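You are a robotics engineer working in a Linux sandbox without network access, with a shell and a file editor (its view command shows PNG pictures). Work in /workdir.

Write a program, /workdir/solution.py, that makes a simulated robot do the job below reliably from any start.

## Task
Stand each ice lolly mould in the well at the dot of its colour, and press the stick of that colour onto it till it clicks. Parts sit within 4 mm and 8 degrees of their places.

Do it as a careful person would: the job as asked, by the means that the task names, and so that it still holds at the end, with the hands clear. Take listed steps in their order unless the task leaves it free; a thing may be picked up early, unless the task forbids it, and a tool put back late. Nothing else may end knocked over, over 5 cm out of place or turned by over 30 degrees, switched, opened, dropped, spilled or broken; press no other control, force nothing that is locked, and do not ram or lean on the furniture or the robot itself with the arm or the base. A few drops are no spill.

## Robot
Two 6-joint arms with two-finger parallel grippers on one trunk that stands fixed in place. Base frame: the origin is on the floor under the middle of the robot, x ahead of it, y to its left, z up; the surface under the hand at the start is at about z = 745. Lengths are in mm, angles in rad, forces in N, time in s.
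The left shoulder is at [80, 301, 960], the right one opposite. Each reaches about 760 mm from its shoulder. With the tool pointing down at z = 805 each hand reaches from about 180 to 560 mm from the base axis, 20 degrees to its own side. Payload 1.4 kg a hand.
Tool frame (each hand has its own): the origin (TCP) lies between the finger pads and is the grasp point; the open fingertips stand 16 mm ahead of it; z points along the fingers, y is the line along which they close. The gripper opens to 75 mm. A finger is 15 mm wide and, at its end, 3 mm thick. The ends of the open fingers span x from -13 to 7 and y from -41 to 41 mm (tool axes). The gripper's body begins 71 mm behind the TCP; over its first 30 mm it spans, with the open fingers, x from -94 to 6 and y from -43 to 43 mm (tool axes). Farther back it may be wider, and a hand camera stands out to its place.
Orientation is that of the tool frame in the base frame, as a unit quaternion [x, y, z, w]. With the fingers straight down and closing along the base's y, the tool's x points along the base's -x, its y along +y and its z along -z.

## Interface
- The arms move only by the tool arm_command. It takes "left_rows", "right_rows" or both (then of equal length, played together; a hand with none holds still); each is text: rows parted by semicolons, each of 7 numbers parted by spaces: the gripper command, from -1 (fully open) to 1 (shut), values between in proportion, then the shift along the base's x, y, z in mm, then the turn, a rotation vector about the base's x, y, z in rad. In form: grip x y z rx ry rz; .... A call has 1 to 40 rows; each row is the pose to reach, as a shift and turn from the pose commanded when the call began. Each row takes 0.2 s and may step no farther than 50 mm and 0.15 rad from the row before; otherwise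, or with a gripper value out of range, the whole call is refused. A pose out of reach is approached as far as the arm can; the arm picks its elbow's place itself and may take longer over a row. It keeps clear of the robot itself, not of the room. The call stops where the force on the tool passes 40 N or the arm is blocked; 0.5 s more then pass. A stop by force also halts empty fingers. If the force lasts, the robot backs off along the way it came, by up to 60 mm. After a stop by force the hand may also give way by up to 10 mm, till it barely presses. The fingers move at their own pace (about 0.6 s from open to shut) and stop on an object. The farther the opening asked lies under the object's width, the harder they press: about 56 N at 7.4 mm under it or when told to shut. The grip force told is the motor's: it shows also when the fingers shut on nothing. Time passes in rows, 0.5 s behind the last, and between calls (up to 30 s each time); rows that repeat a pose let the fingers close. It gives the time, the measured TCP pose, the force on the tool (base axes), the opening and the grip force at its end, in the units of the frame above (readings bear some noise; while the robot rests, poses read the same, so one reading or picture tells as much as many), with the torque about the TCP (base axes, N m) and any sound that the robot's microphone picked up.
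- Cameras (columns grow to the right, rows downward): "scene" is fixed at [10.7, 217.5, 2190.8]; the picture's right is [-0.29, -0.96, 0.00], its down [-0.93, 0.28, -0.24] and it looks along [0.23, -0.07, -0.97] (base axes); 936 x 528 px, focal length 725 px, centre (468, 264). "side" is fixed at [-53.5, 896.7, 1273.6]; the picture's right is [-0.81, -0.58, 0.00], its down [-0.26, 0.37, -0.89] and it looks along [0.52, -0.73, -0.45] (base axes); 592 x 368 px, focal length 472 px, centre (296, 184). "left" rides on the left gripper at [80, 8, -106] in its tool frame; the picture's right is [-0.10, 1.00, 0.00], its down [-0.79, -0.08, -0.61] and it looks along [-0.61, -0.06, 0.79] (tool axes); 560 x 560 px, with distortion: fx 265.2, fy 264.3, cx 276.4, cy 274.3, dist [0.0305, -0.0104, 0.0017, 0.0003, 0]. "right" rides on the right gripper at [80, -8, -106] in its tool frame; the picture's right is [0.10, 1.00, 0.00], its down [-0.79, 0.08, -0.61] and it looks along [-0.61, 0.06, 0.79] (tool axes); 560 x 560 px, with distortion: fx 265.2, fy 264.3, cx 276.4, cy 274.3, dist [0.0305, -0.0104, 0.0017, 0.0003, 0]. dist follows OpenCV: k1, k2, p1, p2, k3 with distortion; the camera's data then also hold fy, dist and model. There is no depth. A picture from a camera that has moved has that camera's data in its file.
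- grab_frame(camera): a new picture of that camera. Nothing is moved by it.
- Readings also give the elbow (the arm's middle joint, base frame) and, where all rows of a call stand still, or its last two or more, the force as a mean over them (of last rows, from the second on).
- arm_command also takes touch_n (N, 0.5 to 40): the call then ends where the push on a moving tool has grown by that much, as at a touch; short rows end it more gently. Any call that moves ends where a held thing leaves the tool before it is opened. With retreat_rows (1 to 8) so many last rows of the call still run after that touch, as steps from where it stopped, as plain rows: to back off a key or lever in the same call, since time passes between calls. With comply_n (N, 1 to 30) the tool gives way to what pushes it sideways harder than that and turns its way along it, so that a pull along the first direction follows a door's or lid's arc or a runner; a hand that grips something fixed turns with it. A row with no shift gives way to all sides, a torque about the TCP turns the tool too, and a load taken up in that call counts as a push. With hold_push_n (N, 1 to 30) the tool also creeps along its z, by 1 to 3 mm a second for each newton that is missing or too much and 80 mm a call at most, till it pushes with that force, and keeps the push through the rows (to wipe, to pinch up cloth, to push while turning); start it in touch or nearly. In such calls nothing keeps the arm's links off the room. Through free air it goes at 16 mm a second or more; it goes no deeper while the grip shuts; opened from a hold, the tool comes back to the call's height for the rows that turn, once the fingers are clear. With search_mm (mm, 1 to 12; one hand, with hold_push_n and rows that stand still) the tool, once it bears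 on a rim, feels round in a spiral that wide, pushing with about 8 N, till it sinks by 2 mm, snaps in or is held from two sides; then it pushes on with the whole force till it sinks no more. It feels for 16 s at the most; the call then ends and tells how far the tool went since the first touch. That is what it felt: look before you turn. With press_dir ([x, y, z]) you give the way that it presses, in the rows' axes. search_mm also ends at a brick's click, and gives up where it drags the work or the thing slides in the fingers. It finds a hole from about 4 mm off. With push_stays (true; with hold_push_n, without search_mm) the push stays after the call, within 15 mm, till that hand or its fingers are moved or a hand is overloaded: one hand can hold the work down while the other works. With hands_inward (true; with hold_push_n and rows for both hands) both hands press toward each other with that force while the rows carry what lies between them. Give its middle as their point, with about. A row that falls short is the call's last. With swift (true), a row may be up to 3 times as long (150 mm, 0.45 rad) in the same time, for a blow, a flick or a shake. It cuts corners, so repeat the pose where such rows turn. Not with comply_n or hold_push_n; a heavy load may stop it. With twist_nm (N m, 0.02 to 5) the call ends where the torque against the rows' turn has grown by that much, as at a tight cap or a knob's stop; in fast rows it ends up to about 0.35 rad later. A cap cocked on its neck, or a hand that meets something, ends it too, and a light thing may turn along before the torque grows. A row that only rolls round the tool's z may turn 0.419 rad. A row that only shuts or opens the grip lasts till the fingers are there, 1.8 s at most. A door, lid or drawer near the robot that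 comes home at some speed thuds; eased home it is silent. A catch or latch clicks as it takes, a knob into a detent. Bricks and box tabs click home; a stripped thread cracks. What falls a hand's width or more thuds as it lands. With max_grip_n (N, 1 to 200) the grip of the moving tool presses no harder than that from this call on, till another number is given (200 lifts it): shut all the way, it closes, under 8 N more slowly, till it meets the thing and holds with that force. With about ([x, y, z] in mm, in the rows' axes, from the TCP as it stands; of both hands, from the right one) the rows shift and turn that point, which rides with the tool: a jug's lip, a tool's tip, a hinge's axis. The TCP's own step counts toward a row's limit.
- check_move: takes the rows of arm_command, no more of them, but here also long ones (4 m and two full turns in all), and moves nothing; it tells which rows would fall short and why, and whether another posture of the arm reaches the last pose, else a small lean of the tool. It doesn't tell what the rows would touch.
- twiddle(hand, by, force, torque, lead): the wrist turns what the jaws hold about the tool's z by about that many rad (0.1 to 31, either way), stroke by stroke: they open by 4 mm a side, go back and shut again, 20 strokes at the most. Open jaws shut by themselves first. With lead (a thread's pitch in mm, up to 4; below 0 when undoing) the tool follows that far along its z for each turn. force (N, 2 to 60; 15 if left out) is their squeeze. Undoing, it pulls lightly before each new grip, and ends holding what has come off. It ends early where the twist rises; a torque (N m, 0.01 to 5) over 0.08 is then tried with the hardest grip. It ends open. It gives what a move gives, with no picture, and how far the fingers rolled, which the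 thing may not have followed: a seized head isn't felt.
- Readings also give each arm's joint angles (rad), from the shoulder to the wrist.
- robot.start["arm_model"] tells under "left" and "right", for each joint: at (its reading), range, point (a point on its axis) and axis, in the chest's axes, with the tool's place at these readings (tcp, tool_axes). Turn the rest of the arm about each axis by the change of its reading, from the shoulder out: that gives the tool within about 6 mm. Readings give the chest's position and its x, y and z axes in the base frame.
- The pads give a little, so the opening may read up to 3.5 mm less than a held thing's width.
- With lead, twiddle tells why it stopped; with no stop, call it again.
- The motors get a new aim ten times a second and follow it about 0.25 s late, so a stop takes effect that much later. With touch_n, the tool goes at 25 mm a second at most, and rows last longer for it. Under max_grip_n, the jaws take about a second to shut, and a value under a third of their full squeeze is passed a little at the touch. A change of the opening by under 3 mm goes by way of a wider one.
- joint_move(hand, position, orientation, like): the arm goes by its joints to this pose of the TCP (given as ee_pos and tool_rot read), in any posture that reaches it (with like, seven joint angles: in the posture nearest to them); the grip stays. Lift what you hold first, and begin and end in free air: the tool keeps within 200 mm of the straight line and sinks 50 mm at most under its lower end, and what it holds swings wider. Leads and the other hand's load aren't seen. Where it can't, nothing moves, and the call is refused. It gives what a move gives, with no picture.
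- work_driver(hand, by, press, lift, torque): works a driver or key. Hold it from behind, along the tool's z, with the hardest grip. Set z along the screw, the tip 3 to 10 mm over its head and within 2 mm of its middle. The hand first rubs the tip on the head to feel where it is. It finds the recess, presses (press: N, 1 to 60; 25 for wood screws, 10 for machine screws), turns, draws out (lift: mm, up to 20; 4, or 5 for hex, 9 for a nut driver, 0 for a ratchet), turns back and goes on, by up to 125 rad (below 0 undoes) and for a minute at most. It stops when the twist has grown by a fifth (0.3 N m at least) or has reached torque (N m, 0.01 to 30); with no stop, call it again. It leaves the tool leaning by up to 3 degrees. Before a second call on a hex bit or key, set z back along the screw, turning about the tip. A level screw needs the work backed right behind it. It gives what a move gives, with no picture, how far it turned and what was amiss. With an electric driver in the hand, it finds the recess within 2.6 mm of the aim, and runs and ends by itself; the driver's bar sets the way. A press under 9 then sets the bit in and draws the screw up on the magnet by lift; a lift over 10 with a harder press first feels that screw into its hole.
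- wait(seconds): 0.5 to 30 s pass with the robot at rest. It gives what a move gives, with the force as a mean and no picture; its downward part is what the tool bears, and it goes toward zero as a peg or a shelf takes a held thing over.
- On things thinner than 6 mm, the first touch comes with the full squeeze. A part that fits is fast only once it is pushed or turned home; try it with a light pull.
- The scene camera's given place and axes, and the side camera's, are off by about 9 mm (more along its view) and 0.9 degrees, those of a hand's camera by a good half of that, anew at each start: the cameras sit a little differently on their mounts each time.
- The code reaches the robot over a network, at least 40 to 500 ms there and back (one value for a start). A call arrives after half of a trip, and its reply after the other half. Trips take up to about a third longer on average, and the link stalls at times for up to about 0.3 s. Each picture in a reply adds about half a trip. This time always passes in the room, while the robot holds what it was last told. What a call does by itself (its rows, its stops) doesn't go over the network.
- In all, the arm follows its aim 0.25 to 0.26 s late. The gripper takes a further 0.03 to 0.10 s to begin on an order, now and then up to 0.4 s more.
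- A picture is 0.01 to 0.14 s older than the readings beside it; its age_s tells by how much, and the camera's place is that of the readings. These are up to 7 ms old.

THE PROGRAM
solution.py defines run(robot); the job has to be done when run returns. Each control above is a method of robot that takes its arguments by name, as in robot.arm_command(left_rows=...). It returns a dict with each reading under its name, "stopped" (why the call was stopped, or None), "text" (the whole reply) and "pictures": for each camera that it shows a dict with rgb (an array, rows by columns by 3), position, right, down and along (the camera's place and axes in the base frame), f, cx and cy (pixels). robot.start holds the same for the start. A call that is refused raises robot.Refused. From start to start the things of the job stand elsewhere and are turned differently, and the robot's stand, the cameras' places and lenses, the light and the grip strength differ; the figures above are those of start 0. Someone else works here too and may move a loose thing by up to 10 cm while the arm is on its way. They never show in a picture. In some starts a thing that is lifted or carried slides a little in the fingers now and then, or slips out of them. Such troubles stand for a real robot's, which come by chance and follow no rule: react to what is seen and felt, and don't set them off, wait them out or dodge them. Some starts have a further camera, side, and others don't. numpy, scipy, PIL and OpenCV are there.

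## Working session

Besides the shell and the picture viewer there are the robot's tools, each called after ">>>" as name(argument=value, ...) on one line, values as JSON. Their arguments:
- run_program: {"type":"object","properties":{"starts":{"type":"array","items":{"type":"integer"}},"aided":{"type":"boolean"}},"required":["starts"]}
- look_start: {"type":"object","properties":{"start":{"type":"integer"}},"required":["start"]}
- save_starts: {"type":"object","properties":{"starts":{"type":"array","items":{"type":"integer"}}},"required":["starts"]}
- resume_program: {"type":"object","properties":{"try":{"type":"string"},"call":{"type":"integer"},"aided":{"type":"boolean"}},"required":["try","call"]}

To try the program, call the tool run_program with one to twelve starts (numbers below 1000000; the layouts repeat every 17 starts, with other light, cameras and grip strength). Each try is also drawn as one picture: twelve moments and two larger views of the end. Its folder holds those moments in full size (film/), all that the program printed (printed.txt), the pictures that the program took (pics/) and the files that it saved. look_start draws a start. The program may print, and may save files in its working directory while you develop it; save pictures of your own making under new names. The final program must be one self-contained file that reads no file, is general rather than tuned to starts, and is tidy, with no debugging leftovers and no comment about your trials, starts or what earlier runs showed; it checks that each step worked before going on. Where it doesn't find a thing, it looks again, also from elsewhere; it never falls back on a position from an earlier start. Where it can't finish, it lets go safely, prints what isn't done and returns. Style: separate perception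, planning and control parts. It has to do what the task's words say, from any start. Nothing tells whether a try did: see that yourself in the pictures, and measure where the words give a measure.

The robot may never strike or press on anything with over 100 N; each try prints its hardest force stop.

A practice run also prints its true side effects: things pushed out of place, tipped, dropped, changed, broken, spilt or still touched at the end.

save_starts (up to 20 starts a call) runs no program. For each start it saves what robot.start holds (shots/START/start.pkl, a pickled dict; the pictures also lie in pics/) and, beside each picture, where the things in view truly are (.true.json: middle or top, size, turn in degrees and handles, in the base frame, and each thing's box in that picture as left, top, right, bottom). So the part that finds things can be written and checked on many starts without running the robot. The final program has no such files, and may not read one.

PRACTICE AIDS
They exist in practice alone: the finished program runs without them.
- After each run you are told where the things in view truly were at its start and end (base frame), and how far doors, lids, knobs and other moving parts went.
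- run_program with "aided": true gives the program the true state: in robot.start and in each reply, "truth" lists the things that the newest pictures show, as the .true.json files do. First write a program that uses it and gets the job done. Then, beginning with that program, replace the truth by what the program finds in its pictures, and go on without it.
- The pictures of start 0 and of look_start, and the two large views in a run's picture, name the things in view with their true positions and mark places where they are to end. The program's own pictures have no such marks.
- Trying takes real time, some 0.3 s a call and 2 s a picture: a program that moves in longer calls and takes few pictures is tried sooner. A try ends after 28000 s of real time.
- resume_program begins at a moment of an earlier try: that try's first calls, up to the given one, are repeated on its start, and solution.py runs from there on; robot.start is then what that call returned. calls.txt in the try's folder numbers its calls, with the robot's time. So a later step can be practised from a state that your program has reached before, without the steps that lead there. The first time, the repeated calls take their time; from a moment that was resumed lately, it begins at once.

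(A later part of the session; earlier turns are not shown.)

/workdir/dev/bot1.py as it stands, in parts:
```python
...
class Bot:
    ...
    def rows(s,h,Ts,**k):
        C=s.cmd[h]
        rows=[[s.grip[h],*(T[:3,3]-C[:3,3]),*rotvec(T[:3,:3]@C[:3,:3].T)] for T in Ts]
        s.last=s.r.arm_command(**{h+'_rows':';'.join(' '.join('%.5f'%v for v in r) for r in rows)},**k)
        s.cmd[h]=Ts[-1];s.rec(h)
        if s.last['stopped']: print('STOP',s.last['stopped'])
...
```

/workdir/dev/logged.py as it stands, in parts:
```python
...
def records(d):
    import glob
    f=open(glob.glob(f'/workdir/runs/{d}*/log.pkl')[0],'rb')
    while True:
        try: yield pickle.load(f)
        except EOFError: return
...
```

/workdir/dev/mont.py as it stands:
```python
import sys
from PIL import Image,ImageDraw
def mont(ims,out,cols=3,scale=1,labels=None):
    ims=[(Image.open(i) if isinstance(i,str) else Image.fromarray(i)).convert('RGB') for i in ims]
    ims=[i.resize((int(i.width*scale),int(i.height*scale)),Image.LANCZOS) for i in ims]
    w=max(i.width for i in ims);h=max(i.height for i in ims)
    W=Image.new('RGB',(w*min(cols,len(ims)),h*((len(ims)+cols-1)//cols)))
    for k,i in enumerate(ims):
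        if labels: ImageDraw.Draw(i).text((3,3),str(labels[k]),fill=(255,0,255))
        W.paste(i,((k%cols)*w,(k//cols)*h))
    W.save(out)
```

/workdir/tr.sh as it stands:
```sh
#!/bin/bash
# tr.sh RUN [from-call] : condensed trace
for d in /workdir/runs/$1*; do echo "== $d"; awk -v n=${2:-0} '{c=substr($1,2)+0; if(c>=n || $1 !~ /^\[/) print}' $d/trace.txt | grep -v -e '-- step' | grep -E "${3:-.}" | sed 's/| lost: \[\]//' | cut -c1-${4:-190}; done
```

```bash
cd /workdir; cat src/g_planner.py
```

```text
# ======================================================================================
# Planning: routes, picks, hand-overs and places
# ======================================================================================

PARKED = {h: inverse(h, tool_pose((185, 540 * s, 1010), rad(62 * s), rad(12)))[0] for h, s in SIDE.items()}
EASY_JOINTS = np.array([0.0, 0.2, 0.1, -0.9, 0.0, 0.0])
JOINT_LEVERS = np.array([450, 450, 350, 220, 180, 110])
ENTRY_HEIGHT = {"mould": 88.0, "stick": 98.0}
SPARE = 10.0
LEAST_GAPS = (1.5, 0.5, -1.5)
HANDOVER_COST, ASIDE_COST = 4.0, 8.0
LIFT_STEP = np.array([8, 8, 5, 0.14, 0.14, 0.2] * 2 + [14])

Pick = namedtuple("Pick", "hand grasp cost least")
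Seating = namedtuple("Seating", "way cost")
Handover = namedtuple("Handover", "grasp meeting cost")
Laying = namedtuple("Laying", "place cost")


class Planner:
    """Chooses poses and paths from what the world model holds; it moves nothing."""

    def __init__(self, world):
        self.world = world
        self.random, self.failures = np.random.default_rng(1), []
        self.turns = pose(Rotation.random(1500, random_state=2).as_matrix())

    # ---- what an arm can do

    def reach(self, hand, poses):
        """True joint angles for tool poses, and the room that they and their readings leave."""
        joints, room = inverse(hand, poses)
        return joints, np.minimum(room, joint_room(joints - self.world.tools[hand].offsets))

    def obstacles(self, *without):
        world = self.world
        things = [(t.shape, t.pose, 0 if t.sure else 6) for t in world.fixtures + world.parts if t.found and t not in without]
        return things + [(SHELF_SHAPE, np.eye(4), 4)] + [(UNSEEN_SHAPE, np.eye(4), 0)] * (not world.surveyed)

    def gaps(self, bodies, obstacles, enough=12.0):
        return np.minimum(clearance(bodies, obstacles, enough), table_clearance(bodies))

    def arm_gaps(self, hand, joints, opening, obstacles, enough=12.0):
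        bodies = gripper_bodies(hand, forward(hand, joints), opening) + link_bodies(hand, joints)[1:]
        return self.gaps(bodies, obstacles, enough)

    def rate_stations(self, hand, stations, obstacles, least):
        """The cost of going through some stations (tool poses, opening), for each of an array of options."""
        solved = [self.reach(hand, poses) for poses, _ in stations]
        room = np.min([r for _, r in solved], 0)
        gap = np.min([table_clearance(gripper_bodies(hand, poses, opening)) for poses, opening in stations], 0)
        for (joints, _), (_, opening) in zip(solved, stations):
            alive = (gap > least - 3) & (room > 0)
            if alive.any():
                gap[alive] = np.minimum(gap[alive], self.arm_gaps(hand, joints[alive], np.broadcast_to(opening, gap.shape)[alive], obstacles, 8.0))
        awkward = (((solved[0][0] - EASY_JOINTS) / (9, 2, 3, 1.5, 1.3, 3)) ** 2).sum(-1)
        return (barrier(room, 0.03, 100) + shortfall(np.maximum(room, 0), 0.25, 1.5) + awkward
                + barrier(np.where(room > 0, gap, np.minimum(gap, -4)), least) + shortfall(np.maximum(gap, least), 8, 4))

    # ---- routes through free air

    def route(self, hand, goal, opening, high):
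        """Joint angles that lead from the present ones to the goal, clear of everything; or None.

        A high route also keeps over the height of the loose things, which may have been moved.
        """
        world, tool = self.world, self.world.tools[hand]
        load = world.held(hand)
        obstacles = self.obstacles(*load) + world.arm_bodies(OTHER[hand])

        def gaps(joints):
            gap = self.arm_gaps(hand, joints, opening, obstacles, 22.0)
            for part in load:
                gap = np.minimum(gap, self.gaps([(part.shape, forward(hand, joints) @ part.local, 0)], obstacles, 22.0))
            return gap

        def length(a, b):
            return np.linalg.norm((a - b) * JOINT_LEVERS, axis=-1)

        def heights(joints):
            T = forward(hand, joints)
            return table_clearance(gripper_bodies(hand, T, opening) + [(part.shape, T @ part.local, 0) for part in load])

        ends = np.array([tool.joints, goal])
        end_gaps, end_heights = gaps(ends), heights(ends)

        def passable(joints):
            away = length(joints[:, None], ends)
            clear = gaps(joints) >= np.minimum(20, (end_gaps - 1.5 + 0.2 * away).min(1))
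            return clear & (heights(joints) >= high * np.minimum(88, (end_heights - 4 + 0.25 * away).min(1)))

        nodes = [ends]
        for T in forward(hand, ends):
            inward = unit(np.array([60, 300 * SIDE[hand], 0]) - T[:3, 3] * (1, 1, 0))
            moves = [up * UP + back * inward for up in (0, 45, 100, 170) for back in (0, 60, 140)][1:] + [-b * T[:3, 2] for b in (40, 90)]
            nodes.append(inverse(hand, pose(p=moves) @ T)[0])
        mixed = np.linspace(*ends, 40) + self.random.normal(size=(40, 6)) * (0.3, 0.3, 0.3, 0.3, 0.2, 0.2) + (0, -0.35, 0.1, 0, 0, 0)
        nodes = np.vstack(nodes + [mixed, PARKED[hand]])
        nodes[2:] = np.clip(nodes[2:], JOINT_LOW + 0.1, JOINT_HIGH - 0.1)
        nodes = np.vstack([ends, nodes[2:][passable(nodes[2:])]])
        lengths, checked = length(nodes[:, None], nodes) + 25, set()
        for _ in range(150):
            previous = shortest_path(lengths, indices=1, return_predecessors=True)[1]
            if previous[0] < 0:
                return None
            way = [0]
            while way[-1] != 1:
                way.append(previous[way[-1]])
            for i, j in zip(way, way[1:]):
                if (i, j) not in checked and not passable(np.linspace(nodes[i], nodes[j], int(lengths[i, j] / 14) + 2)).all():
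                    lengths[i, j] = lengths[j, i] = 0
                    break
                checked.add((i, j))
            else:
                return nodes[way[1:]]
        return None

    def vantage(self, part, earlier):
        """An empty hand and its joint angles for a near, clear look at a thing from a new side; or None."""
        world, best = self.world, (np.inf, None)
        points = carry(part.pose, part.shape.cloud[::len(part.shape.cloud) // 50])
        yaw, tilt, roll, distance = (self.random.uniform(a, b, 700) for a, b in ((-2, 2), (0, 1.1), (-1.2, 1.2), (190, 380)))
        sights = tool_pose((0, 0, 0), yaw, tilt) @ turn(2, roll)
        for hand in (h for h in HANDS if not world.held(h)):
            tools = pose(p=part.centre - (distance + part.shape.radius - 50)[:, None] * sights[:, :3, 2]) @ sights @ turn(1, 0.27) @ shift(-80, 0, 106)
            novelty = sum(np.exp(-(np.linalg.norm(sights[:, :3, 2] - unit(part.centre - eye), axis=1) / 0.4) ** 2) for eye in earlier)
            joints, room = self.reach(hand, tools)
            travel = np.linalg.norm((joints - world.tools[hand].joints) * JOINT_LEVERS, axis=1)
            costs = np.where(room > 0.1, distance / 100 + 2 * novelty + travel / 900, np.inf)
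            order = np.argsort(costs)[:min(60, np.isfinite(costs).sum())]
            if len(order):
                order = order[self.arm_gaps(hand, joints[order], OPEN, self.obstacles(), 25.0) > 22]
            for k in order[:30]:
                eye = (tools[k] @ MOUNTS[hand])[:3, 3]
                cost = costs[k] + 4 * blocked(eye, points, world.bodies(part)).mean()
                best = min(best, (cost, (hand, joints[k])), key=lambda option: option[0])
        return best[1]

    # ---- picking up

    def rate_picks(self, part, hand, grasps, least):
        """The cost of reaching a part with each of the grasps; what failed before is shunned."""
        tools, obstacles = part.pose @ grasps["pose"], self.obstacles(part)
        costs = self.rate_stations(hand, [(tools @ shift(z=-back), grasps["opening"]) for back in (0, 14, 32, STANDOFF)], obstacles, least)
        costs += shortfall(np.clip(self.reach(hand, shift(z=60) @ tools)[1], -0.1, 1), 0.1, 1.0)
        for failed in self.failures:
            mm, angle = apart(failed, tools)
            costs += 4 * np.exp(-(mm / 20) ** 2 - (angle / 0.5) ** 2)
        return costs

    def refine(self, part, hand, grasps, least, rounds, extra=lambda grasps: 0, step=GENE_STEP):
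        """The grasps, each changed a little to make its pick cheaper."""
        def cost_of(genes):
            tried = make_grasps(part.kind, genes)
            costs = tried["cost"] + self.rate_picks(part, hand, tried, least)
            near = costs < 1.06 * IMPOSSIBLE
            costs[~near] += 3 * IMPOSSIBLE
            if near.any():
                costs[near] += own_cost(part.kind, tried[near]) + extra(tried[near])
            return costs

        genes, costs = climb(self.random, grasps["genes"], cost_of, step, rounds)
        grasps = make_grasps(part.kind, genes)
        grasps["cost"] = costs
        return grasps

    def picks(self, part, hand, askew, least):
        """The grasps that a hand can take or nearly take on a part where it lies, with their costs."""
        grasps = grasps_of(part.kind, askew)
        tools = part.pose @ grasps["pose"]
        grasps = grasps[(self.reach(hand, tools)[1] > -0.15) & (table_clearance(gripper_bodies(hand, tools, grasps["opening"])) > -9)]
        if len(grasps):
            grasps["cost"] += self.rate_picks(part, hand, grasps, least)
        return grasps

    def lift(self, part, hand, T, local, width, slack=0.0):
        """Tool poses from T on that draw a held part out from where it lies, and their cost; or None.

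        The genes are two shifts and turns about the TCP, and how far the way up then leans back toward the arm.
        """
        place, obstacles = T @ local, self.obstacles(part)
        plugged = part.kind == "stick" and place[2, 2] > 0.9
        around = self.obstacles(part, self.world.rack) if plugged else obstacles
        way = 74 * (place[:3, 2] if plugged else UP)
        least = min(2.0, self.gaps([(part.shape, place[None], 0)], around)[0]) - 1.0 - slack

        def legs(genes, counts):
            found = [np.broadcast_to(T, (len(genes), 1, 4, 4))]
            rise = np.c_[way - np.outer(np.abs(genes[:, 12]), unit(T[:3, 2] * (1, 1, 0))), np.zeros((len(genes), 3))]
            for move, count in zip((genes[:, :6], genes[:, 6:12], rise), counts):
                v, start = move[:, None] * np.linspace(0, 1, count + 1)[1:, None], found[-1][:, -1:]
                turned = Rotation.from_rotvec(v[..., 3:].reshape(-1, 3)).as_matrix().reshape(-1, count, 3, 3)
                found.append(pose(turned @ start[..., :3, :3], start[..., :3, 3] + v[..., :3]))
            return np.concatenate(found[1:], 1)

        def cost_of(genes):
            tools = legs(genes, (6, 6, 14))
            joints, room = self.reach(hand, tools[:, 1::2])
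            part_gaps = self.gaps([(part.shape, tools.reshape(-1, 4, 4) @ local, 0)], around, 5.0).reshape(len(genes), -1)
            gaps = self.arm_gaps(hand, joints.reshape(-1, 6), width, obstacles, 4.0).reshape(len(genes), -1)
            faults = (np.maximum(least - part_gaps, 0).sum(1) + np.maximum(-slack - gaps, 0).sum(1) + 200 * np.maximum(0.01 - room, 0).sum(1))
            return (barrier(-faults, 0) + shortfall(np.maximum(part_gaps, 0), 5, 2).mean(1) + shortfall(np.maximum(gaps, 0), 4, 2).mean(1)
                    + shortfall(np.maximum(room.min(1), 0), 0.12, 1) + np.linalg.norm(genes / LIFT_STEP, axis=1) / 8)

        genes = np.outer((0, 20, 45), np.eye(13)[12])
        costs = cost_of(genes)
        for count, rounds in ((3, 5), (6, 14)):
            if costs.min() > (1.2 if count == 3 else IMPOSSIBLE) and not plugged:
                tried = 2 * LIFT_STEP * self.random.normal(size=(30 * count, 13)) * (self.random.random((30 * count, 13)) < 0.5)
                genes = np.vstack([genes, tried + 9 * np.eye(13)[2]])
                genes, costs = climb(self.random, genes[np.argsort(cost_of(genes))[:count]], cost_of, LIFT_STEP, rounds, 10)
        return (legs(genes[[costs.argmin()]], (1, 1, 1))[0], costs.min()) if costs.min() < IMPOSSIBLE else None

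    def options(self, part, hand, effort, finals):
        """Good grasps for a hand on a part, each with what it is likely to cost to get the part onto its seat."""
        least = LEAST_GAPS[effort]
        picks = np.concatenate([self.picks(part, hand, askew, least) for askew in (False, True)])
        if not len(picks):
            return picks
        seeds = varied(picks, 10)
        if effort:
            seeds = varied(self.refine(part, hand, varied(picks, 70, 0.3), least, 10, step=1.6 * GENE_STEP), 16, 0.2)
        if not finals:
            return self.refine(part, hand, seeds, least, 8)
        best = {h: grasps["cost"].min() if len(grasps) else IMPOSSIBLE for h, grasps in finals.items()}

        def onward(grasps):
            passed = np.where(np.isin(grasps["hold"], PASSING_HOLDS[part.kind]), HANDOVER_COST + best[OTHER[hand]], IMPOSSIBLE)
            return np.minimum(self.seatings(part, hand, grasps)[0], np.minimum(passed, ASIDE_COST + min(best.values())))

        picks = picks[picks["cost"] < 1.03 * IMPOSSIBLE]
        if len(picks):
            picks["cost"] += onward(picks)
        return self.refine(part, hand, np.concatenate([seeds, varied(picks, 6)]), least, 8, onward)

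    def fetch(self, part, effort=0, aside=False):
        """The best pick of a part that leads on to its seat, or only out of the way; or None."""
        finals = None if aside else {h: self.finals(part, h) for h in HANDS}
        options = [(h, grasp) for h in HANDS if not self.world.held(h) for grasp in varied(self.options(part, h, effort, finals), 6, 0.3)]
        best = None
        for hand, grasp in sorted(options, key=lambda option: option[1]["cost"])[:8]:
            if grasp["cost"] + 0.5 > (best.cost if best else IMPOSSIBLE):
                break
            lift = self.lift(part, hand, part.pose @ grasp["pose"], inv(grasp["pose"]), grasp["width"], 0.5 - LEAST_GAPS[effort])
            if lift and (best is None or grasp["cost"] + lift[1] < best.cost):
                best = Pick(hand, grasp, grasp["cost"] + lift[1], LEAST_GAPS[effort])
        return best

    def adjust(self, part, pick):
        """A pick's grasp, fitted to what a near look has shown; or None."""
        genes = pick.grasp["genes"]
        grasp = self.refine(part, pick.hand, pick.grasp[None], pick.least - 0.5, 6,
                            lambda grasps: 0.15 * (((grasps["genes"] - genes) / (GENE_STEP + 1e-9)) ** 2).sum(1), 0.5 * GENE_STEP)[0]
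        return grasp if grasp["cost"] < IMPOSSIBLE else None

    # ---- putting down

    def seatings(self, part, hand, grasps, least=1.5):
        """For each grasp, the cost of setting the part on its seat and which way round it then goes."""
        frame, local = self.world.seat(part)
        costs = np.full((2, len(grasps)), 2 * IMPOSSIBLE)
        fit = (grasps["hold"] < SEATING_HOLDS) & (grasps["held"][:, 2, 2] < -0.2)
        for k, way in enumerate(WAYS_ROUND if fit.any() else ()):
            tools, width = frame.pose @ local @ way @ grasps["held"][fit], grasps["width"][fit]
            stations = [(tools, width + SPARE)] + [(shift(z=h) @ tools, width) for h in (35, ENTRY_HEIGHT[part.kind])]
            stations += [(tools @ shift(z=-back), width + SPARE) for back in (15, 40)]
            lean = np.arccos(np.clip(-tools[:, 2, 2], -1, 1))
            costs[k, fit] = self.rate_stations(hand, stations, self.obstacles(part), least) + 1.5 * lean ** 2 + 1.5 * grasps["hold"][fit]
        return costs.min(0), costs.argmin(0)

    def finals(self, part, hand):
        """The grasps with which a hand can set a part on its seat, with their costs."""
        grasps = grasps_of(part.kind)
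        grasps = varied(grasps[grasps["hold"] < SEATING_HOLDS], 150, 0.12)
        grasps["cost"] += self.seatings(part, hand, grasps)[0]
        return grasps[grasps["cost"] < IMPOSSIBLE]

    def in_the_way(self, part):
        """The loose parts that lie where a part has to go."""
        frame, local = self.world.seat(part)
        path = [(part.shape, np.array([frame.pose @ local @ shift(z=z) for z in (0, 35, 70)]), 0)]
        return [other for other in self.world.parts if other.found and other is not part and other.parent is None
                and clearance(path, [(other.shape, other.pose, 0)]).min() < 14]

    def free_place(self, part, hand, grasp):
        """A resting pose for a held part on a free spot of the table that both hands reach; or None."""
        rests = RESTS[part.kind]
        if part.kind == "stick":
            rests = rests[np.abs(rests[:, 2, 2]) < 0.5]
        rests = np.concatenate([rests, HALF_TURN @ rests, rests @ HALF_TURN])
        spots = np.array(list(itertools.product(range(250, 460, 40), range(-360, 480, 40), [0])), float)
        for shape, T, _ in self.world.bodies(part):
            spots = spots[shape.distance(carry(inv(T), spots + (TABLE_Z + 15) * UP)) > 68]
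        poses = (pose(p=spots)[:, None] @ rests).reshape(-1, 4, 4)
        poses[:, 2, 3] += TABLE_Z + 1 - carry(poses, part.shape.corners[::2])[..., 2].min(1)
        centres = carry(poses, part.shape.centre[None])[:, 0]
        poses[:, :2, 3] += poses[:, :2, 3] - centres[:, :2]
        costs = np.linalg.norm(centres[:, :2] - (350, 0.5 * self.world.stand.pose[1, 3]), axis=1) / 90
        costs += (centres[:, 2] - TABLE_Z) / 4 if part.kind == "stick" else 8 * (poses[:, 2, 2] < 0.9)
        costs += barrier(self.reach(hand, poses @ grasp["held"])[1], 0.1)
        order = np.argsort(costs)[:min(6000, (costs < IMPOSSIBLE).sum())]
        order = order[table_clearance(gripper_bodies(hand, poses[order] @ grasp["held"], grasp["width"] + 16)) > 0][:300]
        if not len(order):
            return None
        tools = poses[order] @ grasp["held"]
        stations = [(T, grasp["width"] + 16) for T in (tools, shift(z=50) @ tools, tools @ shift(z=-40))]
        costs = costs[order] + self.rate_stations(hand, stations, self.obstacles(part), 0)
        return poses[order[costs.argmin()]] if costs.min() < IMPOSSIBLE else None

    # ---- from one hand to the other

    def takers(self, hand, grasp, options):
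        """Those options for the other hand that keep clear of a hand's grasp, coming and going."""
        options = options[options["held"][:, :3, 2] @ grasp["held"][:3, 2] < 0.4]
        options["opening"] = np.minimum(options["width"] + 20, OPEN)
        gap = np.full(len(options), 12.0)
        for back, away in ((0, 0), (20, 0), (STANDOFF, 0), (0, 20), (0, 45)):
            alive = gap > 3
            if alive.any():
                giving = gripper_bodies(hand, grasp["held"] @ shift(z=-away), grasp["width"] + (0 if back else 14))
                taking = gripper_bodies(OTHER[hand], options["held"][alive] @ shift(z=-back), options["width" if away else "opening"][alive])
                gap[alive] = np.minimum(gap[alive], clearance(taking, giving, 12.0, 3))
        options["cost"] += shortfall(gap, 11, 5)
        return options[gap > 3]

    def meeting(self, part, hand, grasp, taken):
        """A pose of the part in the air where both hands can hold it, and its cost; or None."""
        places = np.array(list(itertools.product((320, 390), (-90, 0, 90), (880, 940))), float)
        poses = (pose(p=places)[:, None] @ self.turns).reshape(-1, 4, 4)
        costs = (poses[:, 2, 3] - 880) / 200
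        holds = ((hand, grasp["held"]), (OTHER[hand], taken["held"]))
        for (h, G), back in itertools.product(holds, (0, STANDOFF)):
            joints, room = self.reach(h, poses @ G @ shift(z=-back))
            costs = costs + 0.3 * (((joints - EASY_JOINTS) / (3, 2, 2, 1.5, 1.3, 2.2)) ** 2).sum(1)
            poses, costs = poses[room > 0.15], costs[room > 0.15]
        order = np.argsort(costs)[:80]
        if not len(order):
            return None
        poses, costs, obstacles, arms = poses[order], costs[order], self.obstacles(part), {}
        for h, G in holds:
            joints = inverse(h, poses @ G)[0]
            arms[h] = (gripper_bodies(h, poses @ G, 40.0), link_bodies(h, joints))
            for back in (0, STANDOFF):
                costs += barrier(self.arm_gaps(h, inverse(h, poses @ G @ shift(z=-back))[0], 50.0, obstacles, 25.0), 20)
        for h in HANDS:
            costs += barrier(clearance(arms[h][1], arms[OTHER[h]][0] + arms[OTHER[h]][1]), 15)
        return (poses[costs.argmin()], costs.min()) if costs.min() < IMPOSSIBLE else None

    def handover(self, part, hand, grasp, count, finals):
        """The first of so many hand-overs that end in a grasp fit for the seat; or None."""
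        options = finals[OTHER[hand]]
        if count > 1:
            spare = grasps_of(part.kind)
            options = varied(spare[np.isin(spare["hold"], PASSING_HOLDS[part.kind])], 120, 0.4)
        best = None
        for taken in varied(self.takers(hand, grasp, options), 4, 0.5):
            if best and taken["cost"] + HANDOVER_COST > best.cost:
                break
            rest = self.handover(part, OTHER[hand], taken, count - 1, finals) if count > 1 else Handover(None, None, 0)
            meeting = rest and self.meeting(part, hand, grasp, taken)
            if meeting:
                found = Handover(taken, meeting[0], HANDOVER_COST - 1 + taken["cost"] + 0.5 * meeting[1] + rest.cost)
                best = found if best is None or found.cost < best.cost else best
        return best

    def onward(self, part, hand, aside=False):
        """What to do next with a held part: a Seating, a Handover or a Laying; or None."""
        grasp, moves = grasp_as_held(part, self.world.tools[hand].gap + 1), []
        if not aside:
            costs, ways = self.seatings(part, hand, grasp[None], 0.0)
            if costs[0] < IMPOSSIBLE:
                return Seating(WAYS_ROUND[ways[0]], costs[0])
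            finals = {h: self.finals(part, h) for h in HANDS}
            for count in (1, 2) if part.kind == "stick" or part.pose[2, 2] < 0.9 else ():
                move = None if moves else self.handover(part, hand, grasp, count, finals)
                moves += [move] * bool(move)
        if not moves:
            place = self.free_place(part, hand, grasp)
            moves += [Laying(place, ASIDE_COST)] * (place is not None)
        return moves[0] if moves else None
```

```bash
cd /workdir; ./tr.sh 019_start6 0 . 200 | head -70; ./tr.sh 019_start7 0 . 200 | head -90
```

```text
== /workdir/runs/019_start6
[4 t8 r19]   look side  
[6 t14 r25]   look left  
[8 t17 r30]   look left  
[10 t21 r35]   look left  
[12 t24 r39]   look left  
[15 t33 r49]   look right  
[17 t36 r54]   look right  
[19 t40 r59]   look right  
[21 t44 r65]   look right  
[22 t50 r119] SURVEY rm1.12 om1.20 ym1.19 gm1.15 bm1.18 rs1.14 os1.19 ys1.13 gs1.18 bs1.18[]
[22 t50 r133] PICK blue mould left h0 ah6 mis0/-0 sp16 c1.8 total 2.6 least 1.5 tooltilt 36 at [469. 484. 785.] tilt 0 true [461.0, 485.0, 785.0] tilt 0
[24 t84 r162]   look left blue mould:True 3.9mm 1.6d 
[24 t84 r163]   adjusted h0 ah6 mis0/-0 sp16 c0.5
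[26 t86 r167]   look left blue mould:True 2.2mm 0.3d 
[28 t89 r170]   settle 6.0->1.1 in 2
[30 t91 r174]   look left blue mould:True 1.2mm 0.3d 
[32 t94 r177]   settle 2.3->1.2 in 2
[33 t95 r178]   took gap 25.8 of 27.0 F [-0.3  0.3  0.5]
[34 t95 r180]   look left blue mould:True 1.0mm 2.5d 
[36 t99 r188]   look left blue mould:True 0.1mm 0.0d 
[36 t99 r189] SEAT blue mould left tooltilt 35
[38 t103 r198]   look left blue mould:True 0.2mm 0.7d; stand:True 2.1mm 0.1d 
[40 t105 r204]   look left stand:True 1.3mm 0.2d; blue mould:True 0.1mm 0.2d 
[45 t112 r216]   settle 3.9->3.5 in 5
[47 t116 r223] TROUBLE the blue mould doesn't go into its well
[47 t116 r223] SEAT blue mould left tooltilt 35
[49 t117 r229]   look left blue mould:True 0.3mm 0.4d; stand:True 0.7mm 0.1d 
[51 t120 r234]   look left stand:True 0.6mm 0.1d; blue mould:True 0.2mm 0.2d 
[56 t127 r246]   settle 6.6->4.2 in 5
[58 t131 r255] TROUBLE the blue mould doesn't go into its well
[58 t131 r255] SEAT blue mould left tooltilt 36
[60 t132 r259]   look left blue mould:True 0.2mm 0.1d; stand:True 1.5mm 0.1d 
[62 t135 r265]   look left stand:True 0.9mm 0.1d; blue mould:True 0.1mm 0.0d 
[64 t138 r269]   settle 7.2->1.0 in 2
[66 t142 r277] TROUBLE the blue mould doesn't go into its well
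[66 t142 r277] SEAT blue mould left tooltilt 36
[68 t143 r281]   look left blue mould:True 0.2mm 0.1d; stand:True 0.6mm 0.0d 
[70 t146 r287]   look left stand:True 0.7mm 0.1d; blue mould:True 0.1mm 0.1d 
[71 t147 r289]   settle 7.5->1.1 in 1
[73 t152 r296] TROUBLE the blue mould doesn't go into its well
[73 t152 r296] SEAT blue mould left tooltilt 36
[75 t153 r301]   look left blue mould:True 0.2mm 0.1d; stand:True 1.9mm 0.2d 
[77 t155 r305]   look left stand:True 0.2mm 0.1d; blue mould:True 0.1mm 0.0d 
[82 t162 r316]   settle 6.3->2.3 in 5
[84 t166 r322] TROUBLE the blue mould doesn't go into its well
[84 t166 r322] SEAT blue mould left tooltilt 36
[86 t167 r326]   look left blue mould:True 0.1mm 0.1d; stand:True 1.0mm 0.1d 
[88 t170 r330]   look left stand:True 0.5mm 0.1d; blue mould:True 0.1mm 0.1d 
[93 t176 r338]   settle 6.1->2.2 in 5
[95 t180 r344] TROUBLE the blue mould doesn't go into its well
[95 t180 r344] SEAT blue mould left tooltilt 36
[97 t182 r348]   look left blue mould:True 0.1mm 0.1d; stand:True 1.7mm 0.2d 
[99 t184 r353]   look left stand:True 0.7mm 0.1d; blue mould:True 0.1mm 0.1d 
[104 t191 r362]   settle 6.6->2.0 in 5
[106 t195 r367] TROUBLE the blue mould doesn't go into its well
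[106 t195 r367] SEAT blue mould left tooltilt 36
[108 t197 r372]   look left blue mould:True 0.1mm 0.0d; stand:True 1.0mm 0.1d 
[110 t199 r376]   look left stand:True 0.6mm 0.1d; blue mould:True 0.1mm 0.1d 
[113 t203 r381]   settle 2.3->1.1 in 3
[115 t208 r386] TROUBLE the blue mould doesn't go into its well
[115 t208 r386] SEAT blue mould left tooltilt 36
[117 t209 r390]   look left blue mould:True 0.1mm 0.0d; stand:True 0.4mm 0.1d 
[119 t212 r394]   look left stand:True 0.7mm 0.1d; blue mould:True 0.1mm 0.0d 
[124 t218 r401]   settle 3.5->3.4 in 5
[126 t223 r408] TROUBLE the blue mould doesn't go into its well
[126 t223 r408] LAY blue mould at [330. 120. 746.]
[128 t229 r418]   look left blue mould:True 0.0mm 0.1d 
[132 t235 r427]   look left blue mould:True 5.1mm 3.7d 
[134 t242 r432] END cpu 47.424712909 ['red mould', 'orange mould', 'yellow mould', 'green mould', 'blue mould', 'red stick', 'orange stick', 'yellow stick', 'green stick', 'blue stick']
== /workdir/runs/019_start7
[4 t8 r19]   look side  
[6 t15 r25]   look left  
[8 t18 r29]   look left  
[10 t22 r35]   look left  
[12 t25 r39]   look left  
[15 t35 r49]   look right  
[17 t38 r54]   look right  
[19 t42 r60]   look right  
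[21 t46 r65]   look right  
[22 t52 r118] SURVEY rm1.00 om0.82 ym1.18 gm1.17 bm1.07 rs1.11 os1.20 ys1.21 gs1.20 bs1.12[]
[22 t52 r132] PICK blue mould left h0 ah3 mis1/-0 sp17 c1.3 total 1.4 least 1.5 tooltilt 26 at [357. 608. 785.] tilt 1 true [360.0, 608.0, 781.0] tilt 0
[24 t85 r161]   look left blue mould:True 3.3mm 2.4d 
[24 t85 r161]   adjusted h0 ah3 mis1/0 sp17 c0.5
[26 t88 r165]   look left blue mould:True 1.0mm 0.4d 
[27 t90 r168]   settle 0.7->0.7 in 0
[28 t92 r171]   took gap 25.0 of 27.0 F [-0.2 -0.4  1. ]
[30 t95 r178]   look left blue mould:True 1.4mm 2.2d 
[30 t95 r178] SEAT blue mould left tooltilt 24
[32 t100 r189]   look left blue mould:True 0.1mm 0.2d; stand:True 2.3mm 0.3d 
[34 t103 r197]   look left stand:True 1.5mm 0.2d; blue mould:True 0.0mm 0.0d 
[37 t107 r205]   settle 2.4->1.0 in 3
[41 t113 r216]   look left stand:True 0.9mm 0.2d; blue mould:True 0.9mm 1.0d 
[41 t113 r217]   HOME blue mould [0.6 0.1 1.1] true [560.0, 205.0, 791.0] tilt 0
[41 t113 r222] PICK blue stick left h1 ah11 mis19/-14 sp30 c13.5 total 14.1 least 1.5 tooltilt 31 at [598. 102. 767.] tilt 100 true [601.0, 105.0, 769.0] tilt 101
[43 t123 r233]   look left blue stick:True 3.1mm 0.4d 
[43 t123 r234]   adjusted h1 ah11 mis17/-18 sp30 c4.1
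[45 t126 r239]   look left blue stick:True 1.9mm 0.1d 
[46 t128 r240]   settle 4.5->1.4 in 1
[48 t130 r245]   look left blue stick:True 0.7mm 0.2d 
[48 t130 r245]   settle 1.6->1.6 in 0
[49 t132 r247]   took gap 21.8 of 24.0 F [ 0.8 -0.3  0.8]
[50 t132 r250]   look left blue stick:True 1.6mm 24.0d 
[52 t136 r259]   look left blue stick:True 0.2mm 0.6d 
[52 t136 r260] HANDOVER blue stick from left h4 ah4 mis0/0 sp20 c0.5 cost 8.7
[55 t146 r275]   look right blue stick:True 2.5mm 1.1d 
[57 t149 r280]   look right blue stick:True 0.9mm 0.7d 
[58 t151 r283]   settle 0.5->0.5 in 0
[59 t152 r285]   took gap 2.6 of 3.6 F [ 0.5 -1.   1.5]
[63 t162 r299]   look right blue stick:None 0.1mm 0.1d 
[63 t162 r300] EXAMINE blue stick
[64 t162 r302]   find_held 1.12
[64 t162 r302]   examined 1.12
[64 t162 r302] HANDOVER blue stick from right h0 ah5 mis-0/0 sp20 c1.3 cost 4.7
[68 t176 r322]   look left blue stick:True 1.6mm 0.8d 
[70 t178 r327]   look left blue stick:True 0.6mm 0.2d 
[71 t180 r329]   settle 0.9->0.9 in 0
[72 t182 r330]   took gap 11.1 of 10.6 F [ 0.3 -0.5  0.3]
[77 t193 r344]   look left blue stick:True 1.4mm 0.9d 
[77 t193 r345] SEAT blue stick left tooltilt 29
[79 t199 r354]   look left blue stick:True 0.3mm 0.2d; blue mould:None 0.6mm 0.1d 
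[79 t199 r354] TROUBLE the blue mould isn't seen where it was expected
[84 t218 r381]   look right blue mould:True 4.3mm 0.4d 
[84 t218 r381] SEAT blue stick left tooltilt 29
[87 t228 r393]   look left blue stick:True 0.2mm 0.6d; blue mould:None 2.6mm 0.3d | lost: ['orange mould']
[87 t228 r393] TROUBLE the blue mould isn't seen where it was expected
[87 t228 r393] SEAT blue stick left tooltilt 30
[89 t230 r398]   look left blue stick:True 0.1mm 0.5d; blue mould:None 0.5mm 0.1d | lost: ['orange mould']
[89 t230 r398] TROUBLE the blue mould isn't seen where it was expected
[89 t230 r398] SEAT blue stick left tooltilt 30
[91 t233 r403]   look left blue stick:True 0.1mm 0.3d; blue mould:None 0.2mm 0.0d | lost: ['orange mould']
[91 t233 r403] TROUBLE the blue mould isn't seen where it was expected
[91 t233 r403] SEAT blue stick left tooltilt 31
[93 t236 r408]   look left blue stick:True 0.1mm 0.2d; blue mould:None 0.2mm 0.0d | lost: ['orange mould']
[93 t236 r408] TROUBLE the blue mould isn't seen where it was expected
[93 t236 r408] SEAT blue stick left tooltilt 31
[95 t239 r414]   look left blue stick:True 0.0mm 0.2d; blue mould:None 0.4mm 0.0d | lost: ['orange mould']
[95 t239 r414] TROUBLE the blue mould isn't seen where it was expected
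[95 t239 r414] SEAT blue stick left tooltilt 31
[97 t242 r420]   look left blue stick:True 0.0mm 0.3d; blue mould:None 0.1mm 0.0d | lost: ['orange mould']
[97 t242 r420] TROUBLE the blue mould isn't seen where it was expected
[97 t242 r420] SEAT blue stick left tooltilt 31
[99 t245 r426]   look left blue stick:True 0.0mm 0.2d; blue mould:None 0.3mm 0.0d | lost: ['orange mould']
[99 t245 r426] TROUBLE the blue mould isn't seen where it was expected
[99 t245 r426] SEAT blue stick left tooltilt 31
[101 t248 r433]   look left blue stick:True 0.0mm 0.3d; blue mould:None 0.2mm 0.0d | lost: ['orange mould']
[101 t248 r433] TROUBLE the blue mould isn't seen where it was expected
[101 t248 r434] LAY blue stick at [288.  207.3 766.5]
[103 t255 r444]   look left blue stick:True 0.1mm 0.5d 
[107 t263 r452]   look left blue stick:True 17.9mm 17.2d 
[107 t263 r452] SEARCH blue mould
[111 t277 r463]   look scene  | lost: ['blue stick']
[112 t277 r465]   look side  | lost: ['orange mould']
[115 t286 r472]   look left blue mould:True 1.7mm 1.2d 
[117 t291 r478]   look left blue mould:True 2.7mm 2.8d 
[117 t291 r479]   found blue mould 1.15 at [558. 204. 791.] tilt 0 true [560.0, 205.0, 791.0] tilt 0
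[117 t291 r485] PICK blue mould left h0 ah2 mis-3/-1 sp18 c1.5 total 2.5 least 1.5 tooltilt 15 at [558. 204. 791.] tilt 0 true [560.0, 205.0, 791.0] tilt 0
[121 t310 r500]   look left blue mould:True 3.8mm 6.6d 
[121 t310 r500]   adjusted h0 ah2 mis-2/-1 sp18 c0.7
[123 t314 r505]   look left blue mould:True 2.1mm 1.0d 
```

```bash
cd /workdir; cat ov.py | head -30; cat dev/logged.py | head -60; python3 ov.py 019_start6 full 40 62; sed -n 44,50p runs/019_start6/calls.txt | cut -c1-600
```

```text
import sys,glob
sys.path.insert(0,'/workdir/dev')
from mont import mont
from PIL import Image
import numpy as np
d=glob.glob(f'/workdir/runs/{sys.argv[1]}*')[0];a=sys.argv[2:];crop=True
if a and a[0]=='full': crop=False;a=a[1:]
ims=[]
for n in a:
    im=np.array(Image.open(f'{d}/ov/{int(n):04d}.jpg'))
    if crop and im.shape[0]==840: top=im[:28,:560].copy();im=im[130:690,140:700].copy();im[:28]=top
    ims.append(im)
mont(ims,'/workdir/v/a.png',3 if crop else 2)
import pickle,time,cv2,numpy as np
def pack(r):
    r=dict(r)
    if r.get('pictures'): r['pictures']={k:{**p,'rgb':cv2.imencode('.png',p['rgb'],[16,1])[1]} for k,p in r['pictures'].items()}
    return r
def unpack(r):
    r=dict(r)
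    if r.get('pictures'): r['pictures']={k:{**p,'rgb':cv2.imdecode(p['rgb'],1)} for k,p in r['pictures'].items()}
    return r
class Logged:
    def __init__(s,robot):
        s.r=robot;s.start=robot.start;s.Refused=robot.Refused;s.f=open('log.pkl','wb');s.n=0;s.truth={t['name']:t for t in robot.start.get('truth') or []};s.last=None;pickle.dump(('start',{},pack(s.start)),s.f)
    def __getattr__(s,name):
        def call(**k):
            r=getattr(s.r,name)(**k);s.n+=1;pickle.dump((name,k,pack(r)),s.f);s.f.flush();s.truth.update({t['name']:t for t in r.get('truth') or []});s.last=r;return r
        return call
def records(d):
    import glob
    f=open(glob.glob(f'/workdir/runs/{d}*/log.pkl')[0],'rb')
    while True:
        try: yield pickle.load(f)
        except EOFError: return
class End(Exception): pass
class Replay:
    class Refused(Exception): pass
    def __init__(s,d): s.it=records(d);s.start=unpack(next(s.it)[2]);s.n=0
    def __getattr__(s,name):
        def call(**k):
            try: n,k0,r=next(s.it)
            except StopIteration: raise End('end of log')
            s.n+=1
            if n!=name: raise End(f'diverged at {s.n}: {n} vs {name}')
            return unpack(r)
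        return call
44 110.4 s arm_command
45 111.7 s arm_command
46 114.1 s arm_command
47 115.9 s arm_command
48 117.4 s arm_command
49 117.5 s grab_frame
50 119.9 s arm_command
```

View /workdir/v/a.png

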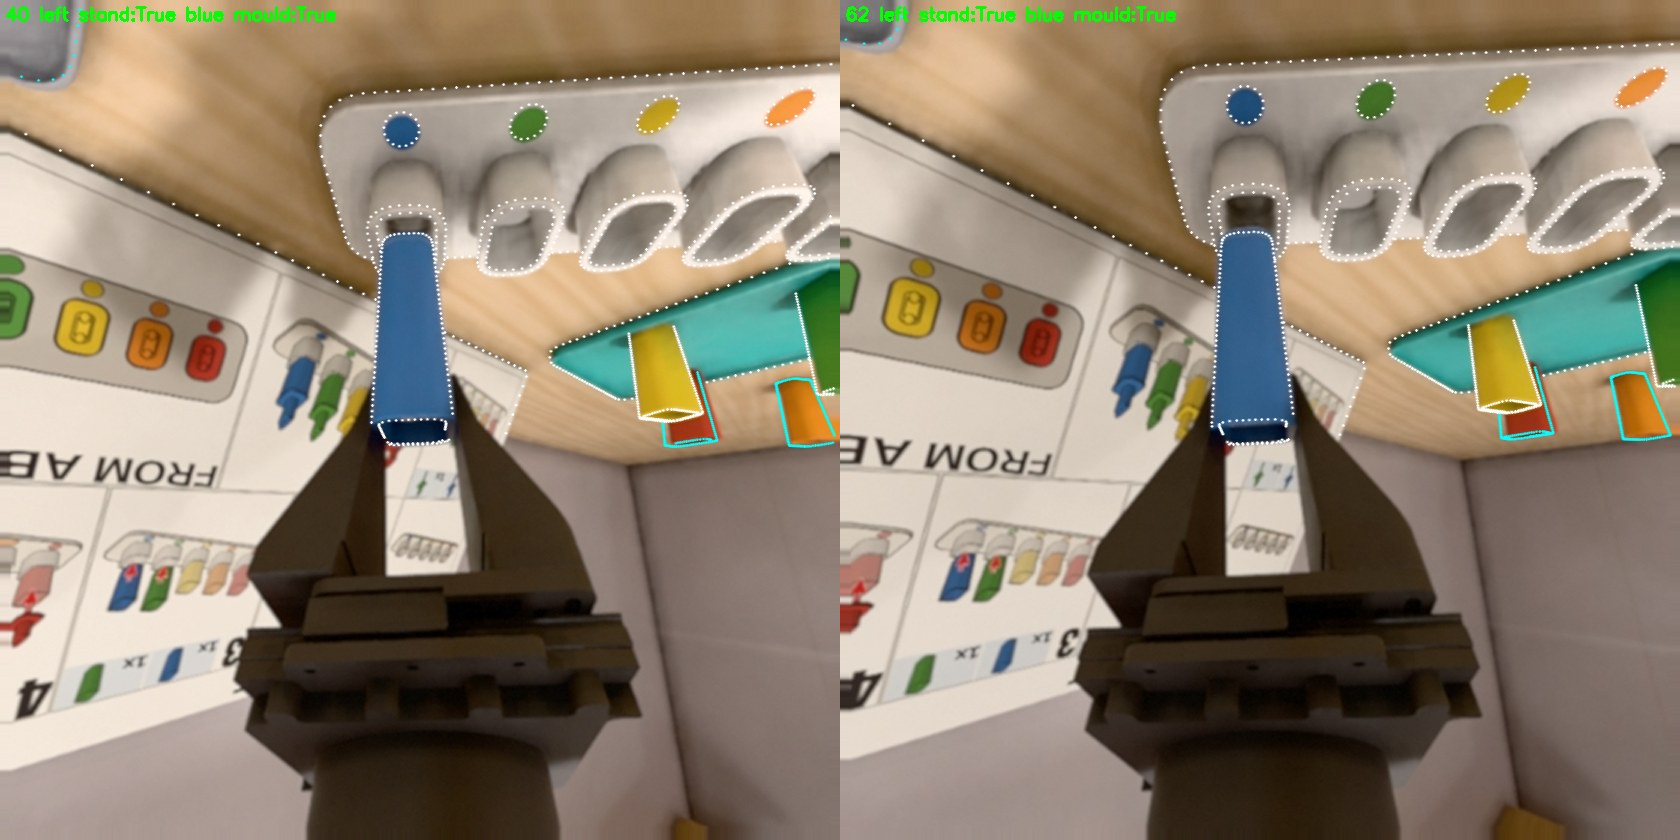

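```bash
cd /workdir; cat dev/replay.py; cat > dev/rd.py <<'E'
import sys
sys.path.insert(0,'/workdir/dev')
from logged import records
run,a,b=sys.argv[1],int(sys.argv[2]),int(sys.argv[3])
for n,(name,k,r) in enumerate(records(run)):
    if a<=n<=b and name=='arm_command':
        h='left' if 'left_rows' in k else 'right';rows=k[h+'_rows'].split(';')
        print(n,h,len(rows),'last',' '.join('%.2f'%float(x) for x in rows[-1].split()),'| pos',r[h+'_ee_pos'],'F',r[h+'_ft_force'],'T',r[h+'_torque'],'gap',r[h+'_finger_gap'],r.get('stopped'),r.get('heard') or '')
    if n>b: break
E
python3 dev/rd.py 019_start6 38 75
```

```text
"""replay.py RUN [own] : runs the run's own solution.py (or current one) on the log; exposes G (globals), tr"""
import sys,glob,os,traceback
sys.path.insert(0,'/workdir/dev')
from logged import *
import tracer as T
def replay(run,own=False,upto=None):
    d=glob.glob(f'/workdir/runs/{run}*')[0];os.makedirs('/tmp/rp',exist_ok=True);os.chdir('/tmp/rp')
    G={'__name__':'<run_path>'};p=d+'/solution.py' if own else '/workdir/solution.py';exec(compile(open(p).read(),p,'exec'),G)
    R=Replay(run);R.upto=upto;keep=[];ini=T.Tracer.__init__
    def init(s,*a,**k): ini(s,*a,**k);keep.append(s)
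    T.Tracer.__init__=init
    try: G['run'](R)
    except End as e: print('END',e)
    except Exception: traceback.print_exc(limit=-2)
    return G,keep[0]
def state_at(run,n,sol='/workdir/dev/sol.py'):
    """state from the last checkpoint before call n with current code; returns G,skills, and iterator of later records"""
    d=glob.glob(f'/workdir/runs/{run}*')[0];os.makedirs('/tmp/rp',exist_ok=True);os.chdir('/tmp/rp')
    G={'__name__':'<run_path>'};exec(compile(open(sol).read(),sol,'exec'),G)
    R=Replay(run);tr=T.Tracer(G,R);return G,tr,tr.load(f'{d}/ck{n}.pkl')
def look_state(run,n):
    """(G, world, view, focus) just before the observe of call n, with the current dev/sol.py"""
    import sol
    d=glob.glob(f'/workdir/runs/{run}*')[0] if run!='rp' else '/tmp/rp'
    tr=T.Tracer.__new__(T.Tracer);tr.G=sol.__dict__;tr.robot=None
    return tr.load(f'{d}/st/{n}.pkl' if str(n).isdigit() else f'{d}/{n}.pkl')
39 left 7 last 1.00 0.49 6.42 -52.79 0.00 0.00 0.02 | pos [569.0, 177.8, 855.7] F [0.7, -0.7, -0.6] T [-0.05, 0.04, -0.05] gap 25.8 None 
41 left 3 last 1.00 -1.10 -2.13 -6.81 0.01 0.00 -0.01 | pos [570.4, 178.1, 849.6] F [1.1, 0.2, 0.5] T [-0.03, -0.02, -0.03] gap 25.8 None 
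42 left 3 last 1.00 1.55 -3.13 15.32 -0.01 -0.02 -0.02 | pos [568.4, 177.9, 851.0] F [2.1, -0.6, 0.4] T [-0.01, 0.04, 0.0] gap 25.8 None 
43 left 3 last 1.00 0.79 0.82 4.92 -0.00 -0.02 0.04 | pos [568.8, 178.0, 851.1] F [1.2, 0.4, 0.2] T [-0.02, 0.0, -0.03] gap 25.8 None 
44 left 3 last 1.00 -0.07 -1.04 -8.26 -0.01 0.03 -0.02 | pos [571.7, 177.0, 855.5] F [-1.9, 0.7, -0.9] T [-0.02, -0.03, 0.01] gap 25.8 None 
45 left 3 last 1.00 -1.21 0.55 -0.37 -0.00 0.01 -0.01 | pos [570.1, 176.4, 854.7] F [-2.0, 1.4, -0.2] T [-0.06, 0.0, -0.01] gap 25.8 None 
46 left 9 last 1.00 -2.05 1.85 -44.92 0.00 0.00 0.02 | pos [573.6, 177.5, 844.5] F [-0.8, -0.2, 8.9] T [-0.15, 0.23, -0.05] gap 25.8 None 
47 left 6 last 1.00 2.54 1.55 56.38 -0.01 -0.00 0.01 | pos [571.3, 179.3, 868.7] F [-2.1, 1.2, -1.3] T [-0.02, 0.0, -0.03] gap 25.8 None 
48 left 4 last 1.00 0.60 -2.66 50.05 -0.00 -0.02 -0.01 | pos [569.9, 178.5, 903.5] F [0.5, 0.1, -1.2] T [0.0, -0.01, 0.03] gap 25.8 None 
50 left 7 last 1.00 -1.74 1.30 -65.84 0.02 0.02 0.01 | pos [571.6, 177.1, 859.7] F [1.6, -0.3, 1.0] T [-0.03, -0.04, 0.02] gap 25.8 None 
52 left 3 last 1.00 0.52 0.07 -0.60 0.00 -0.00 0.02 | pos [571.9, 178.6, 855.1] F [1.6, -0.9, 0.2] T [-0.02, 0.02, 0.01] gap 25.8 None 
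53 left 3 last 1.00 0.44 -1.92 4.91 -0.03 0.01 -0.02 | pos [569.8, 177.7, 854.3] F [1.4, -0.7, 0.2] T [-0.02, -0.03, 0.0] gap 25.8 None 
54 left 3 last 1.00 1.84 -0.50 0.42 -0.01 -0.00 -0.01 | pos [570.3, 176.7, 853.9] F [-2.9, 0.5, -1.1] T [-0.01, 0.0, 0.0] gap 25.8 None 
55 left 3 last 1.00 -1.17 1.46 0.85 0.02 -0.01 0.02 | pos [570.2, 176.8, 854.4] F [0.1, 0.3, 0.1] T [-0.04, -0.01, -0.01] gap 25.8 None 
56 left 3 last 1.00 0.15 0.80 0.82 0.01 -0.01 0.01 | pos [569.9, 179.2, 855.4] F [-2.1, 1.3, -0.5] T [-0.04, -0.02, 0.01] gap 25.8 None 
57 left 9 last 1.00 -2.85 -1.21 -46.66 -0.00 0.02 -0.02 | pos [570.9, 178.0, 844.2] F [-1.4, 0.0, 11.2] T [-0.09, 0.29, -0.02] gap 25.8 None 
58 left 6 last 1.00 2.11 1.88 56.23 -0.01 0.00 0.01 | pos [569.3, 178.1, 869.8] F [-1.2, 1.4, -0.3] T [0.0, 0.0, 0.01] gap 25.8 None 
59 left 4 last 1.00 -0.82 -3.25 38.36 0.01 0.00 -0.01 | pos [569.1, 177.5, 903.0] F [0.3, 0.4, -0.3] T [-0.05, 0.03, 0.03] gap 25.8 None 
61 left 7 last 1.00 0.44 5.72 -53.94 0.00 0.00 0.01 | pos [573.1, 180.6, 860.4] F [-0.5, -0.2, 0.5] T [0.0, 0.01, 0.01] gap 25.8 None 
63 left 3 last 1.00 -1.20 -3.65 -4.22 -0.01 0.01 -0.01 | pos [569.3, 179.6, 849.7] F [-2.2, 2.2, 0.0] T [0.02, -0.03, 0.0] gap 25.8 None 
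64 left 3 last 1.00 2.67 0.54 13.81 0.00 -0.04 0.02 | pos [570.9, 178.0, 852.0] F [0.6, 0.6, -0.7] T [0.0, 0.04, 0.0] gap 25.8 None 
65 left 8 last 1.00 -2.51 3.90 -49.99 0.00 0.03 -0.01 | pos [572.7, 178.8, 843.7] F [-0.7, -1.4, 10.6] T [-0.1, 0.27, -0.01] gap 25.8 None 
66 left 6 last 1.00 1.70 -1.90 56.39 -0.01 -0.00 0.00 | pos [570.3, 178.8, 865.1] F [-0.3, 0.4, -1.5] T [0.01, 0.01, -0.01] gap 25.8 None 
67 left 4 last 1.00 0.61 -0.14 44.13 -0.00 -0.01 -0.01 | pos [571.0, 179.8, 904.8] F [-1.3, 0.5, -0.7] T [0.01, 0.03, -0.01] gap 25.8 None 
69 left 7 last 1.00 -1.74 -2.29 -60.71 0.01 0.01 0.00 | pos [572.4, 177.1, 860.3] F [-0.4, 0.5, 0.5] T [0.02, 0.04, 0.0] gap 25.8 None 
71 left 3 last 1.00 0.36 0.45 -1.71 0.02 -0.00 0.01 | pos [570.7, 177.5, 853.5] F [-0.7, 0.4, 0.1] T [-0.02, 0.0, -0.01] gap 25.8 None 
72 left 9 last 1.00 -1.39 0.09 -38.16 -0.01 0.01 -0.01 | pos [574.3, 179.2, 843.0] F [0.1, 0.0, 9.7] T [-0.07, 0.24, -0.03] gap 25.8 None 
73 left 6 last 1.00 2.47 1.92 56.37 -0.01 -0.00 0.01 | pos [569.3, 180.5, 862.4] F [-0.2, 0.2, -1.7] T [0.02, 0.0, -0.01] gap 25.8 None 
74 left 4 last 1.00 -0.19 -2.53 45.30 0.01 -0.01 -0.02 | pos [568.9, 180.4, 901.7] F [0.0, 0.7, -1.7] T [0.0, 0.0, 0.03] gap 25.8 None 
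```

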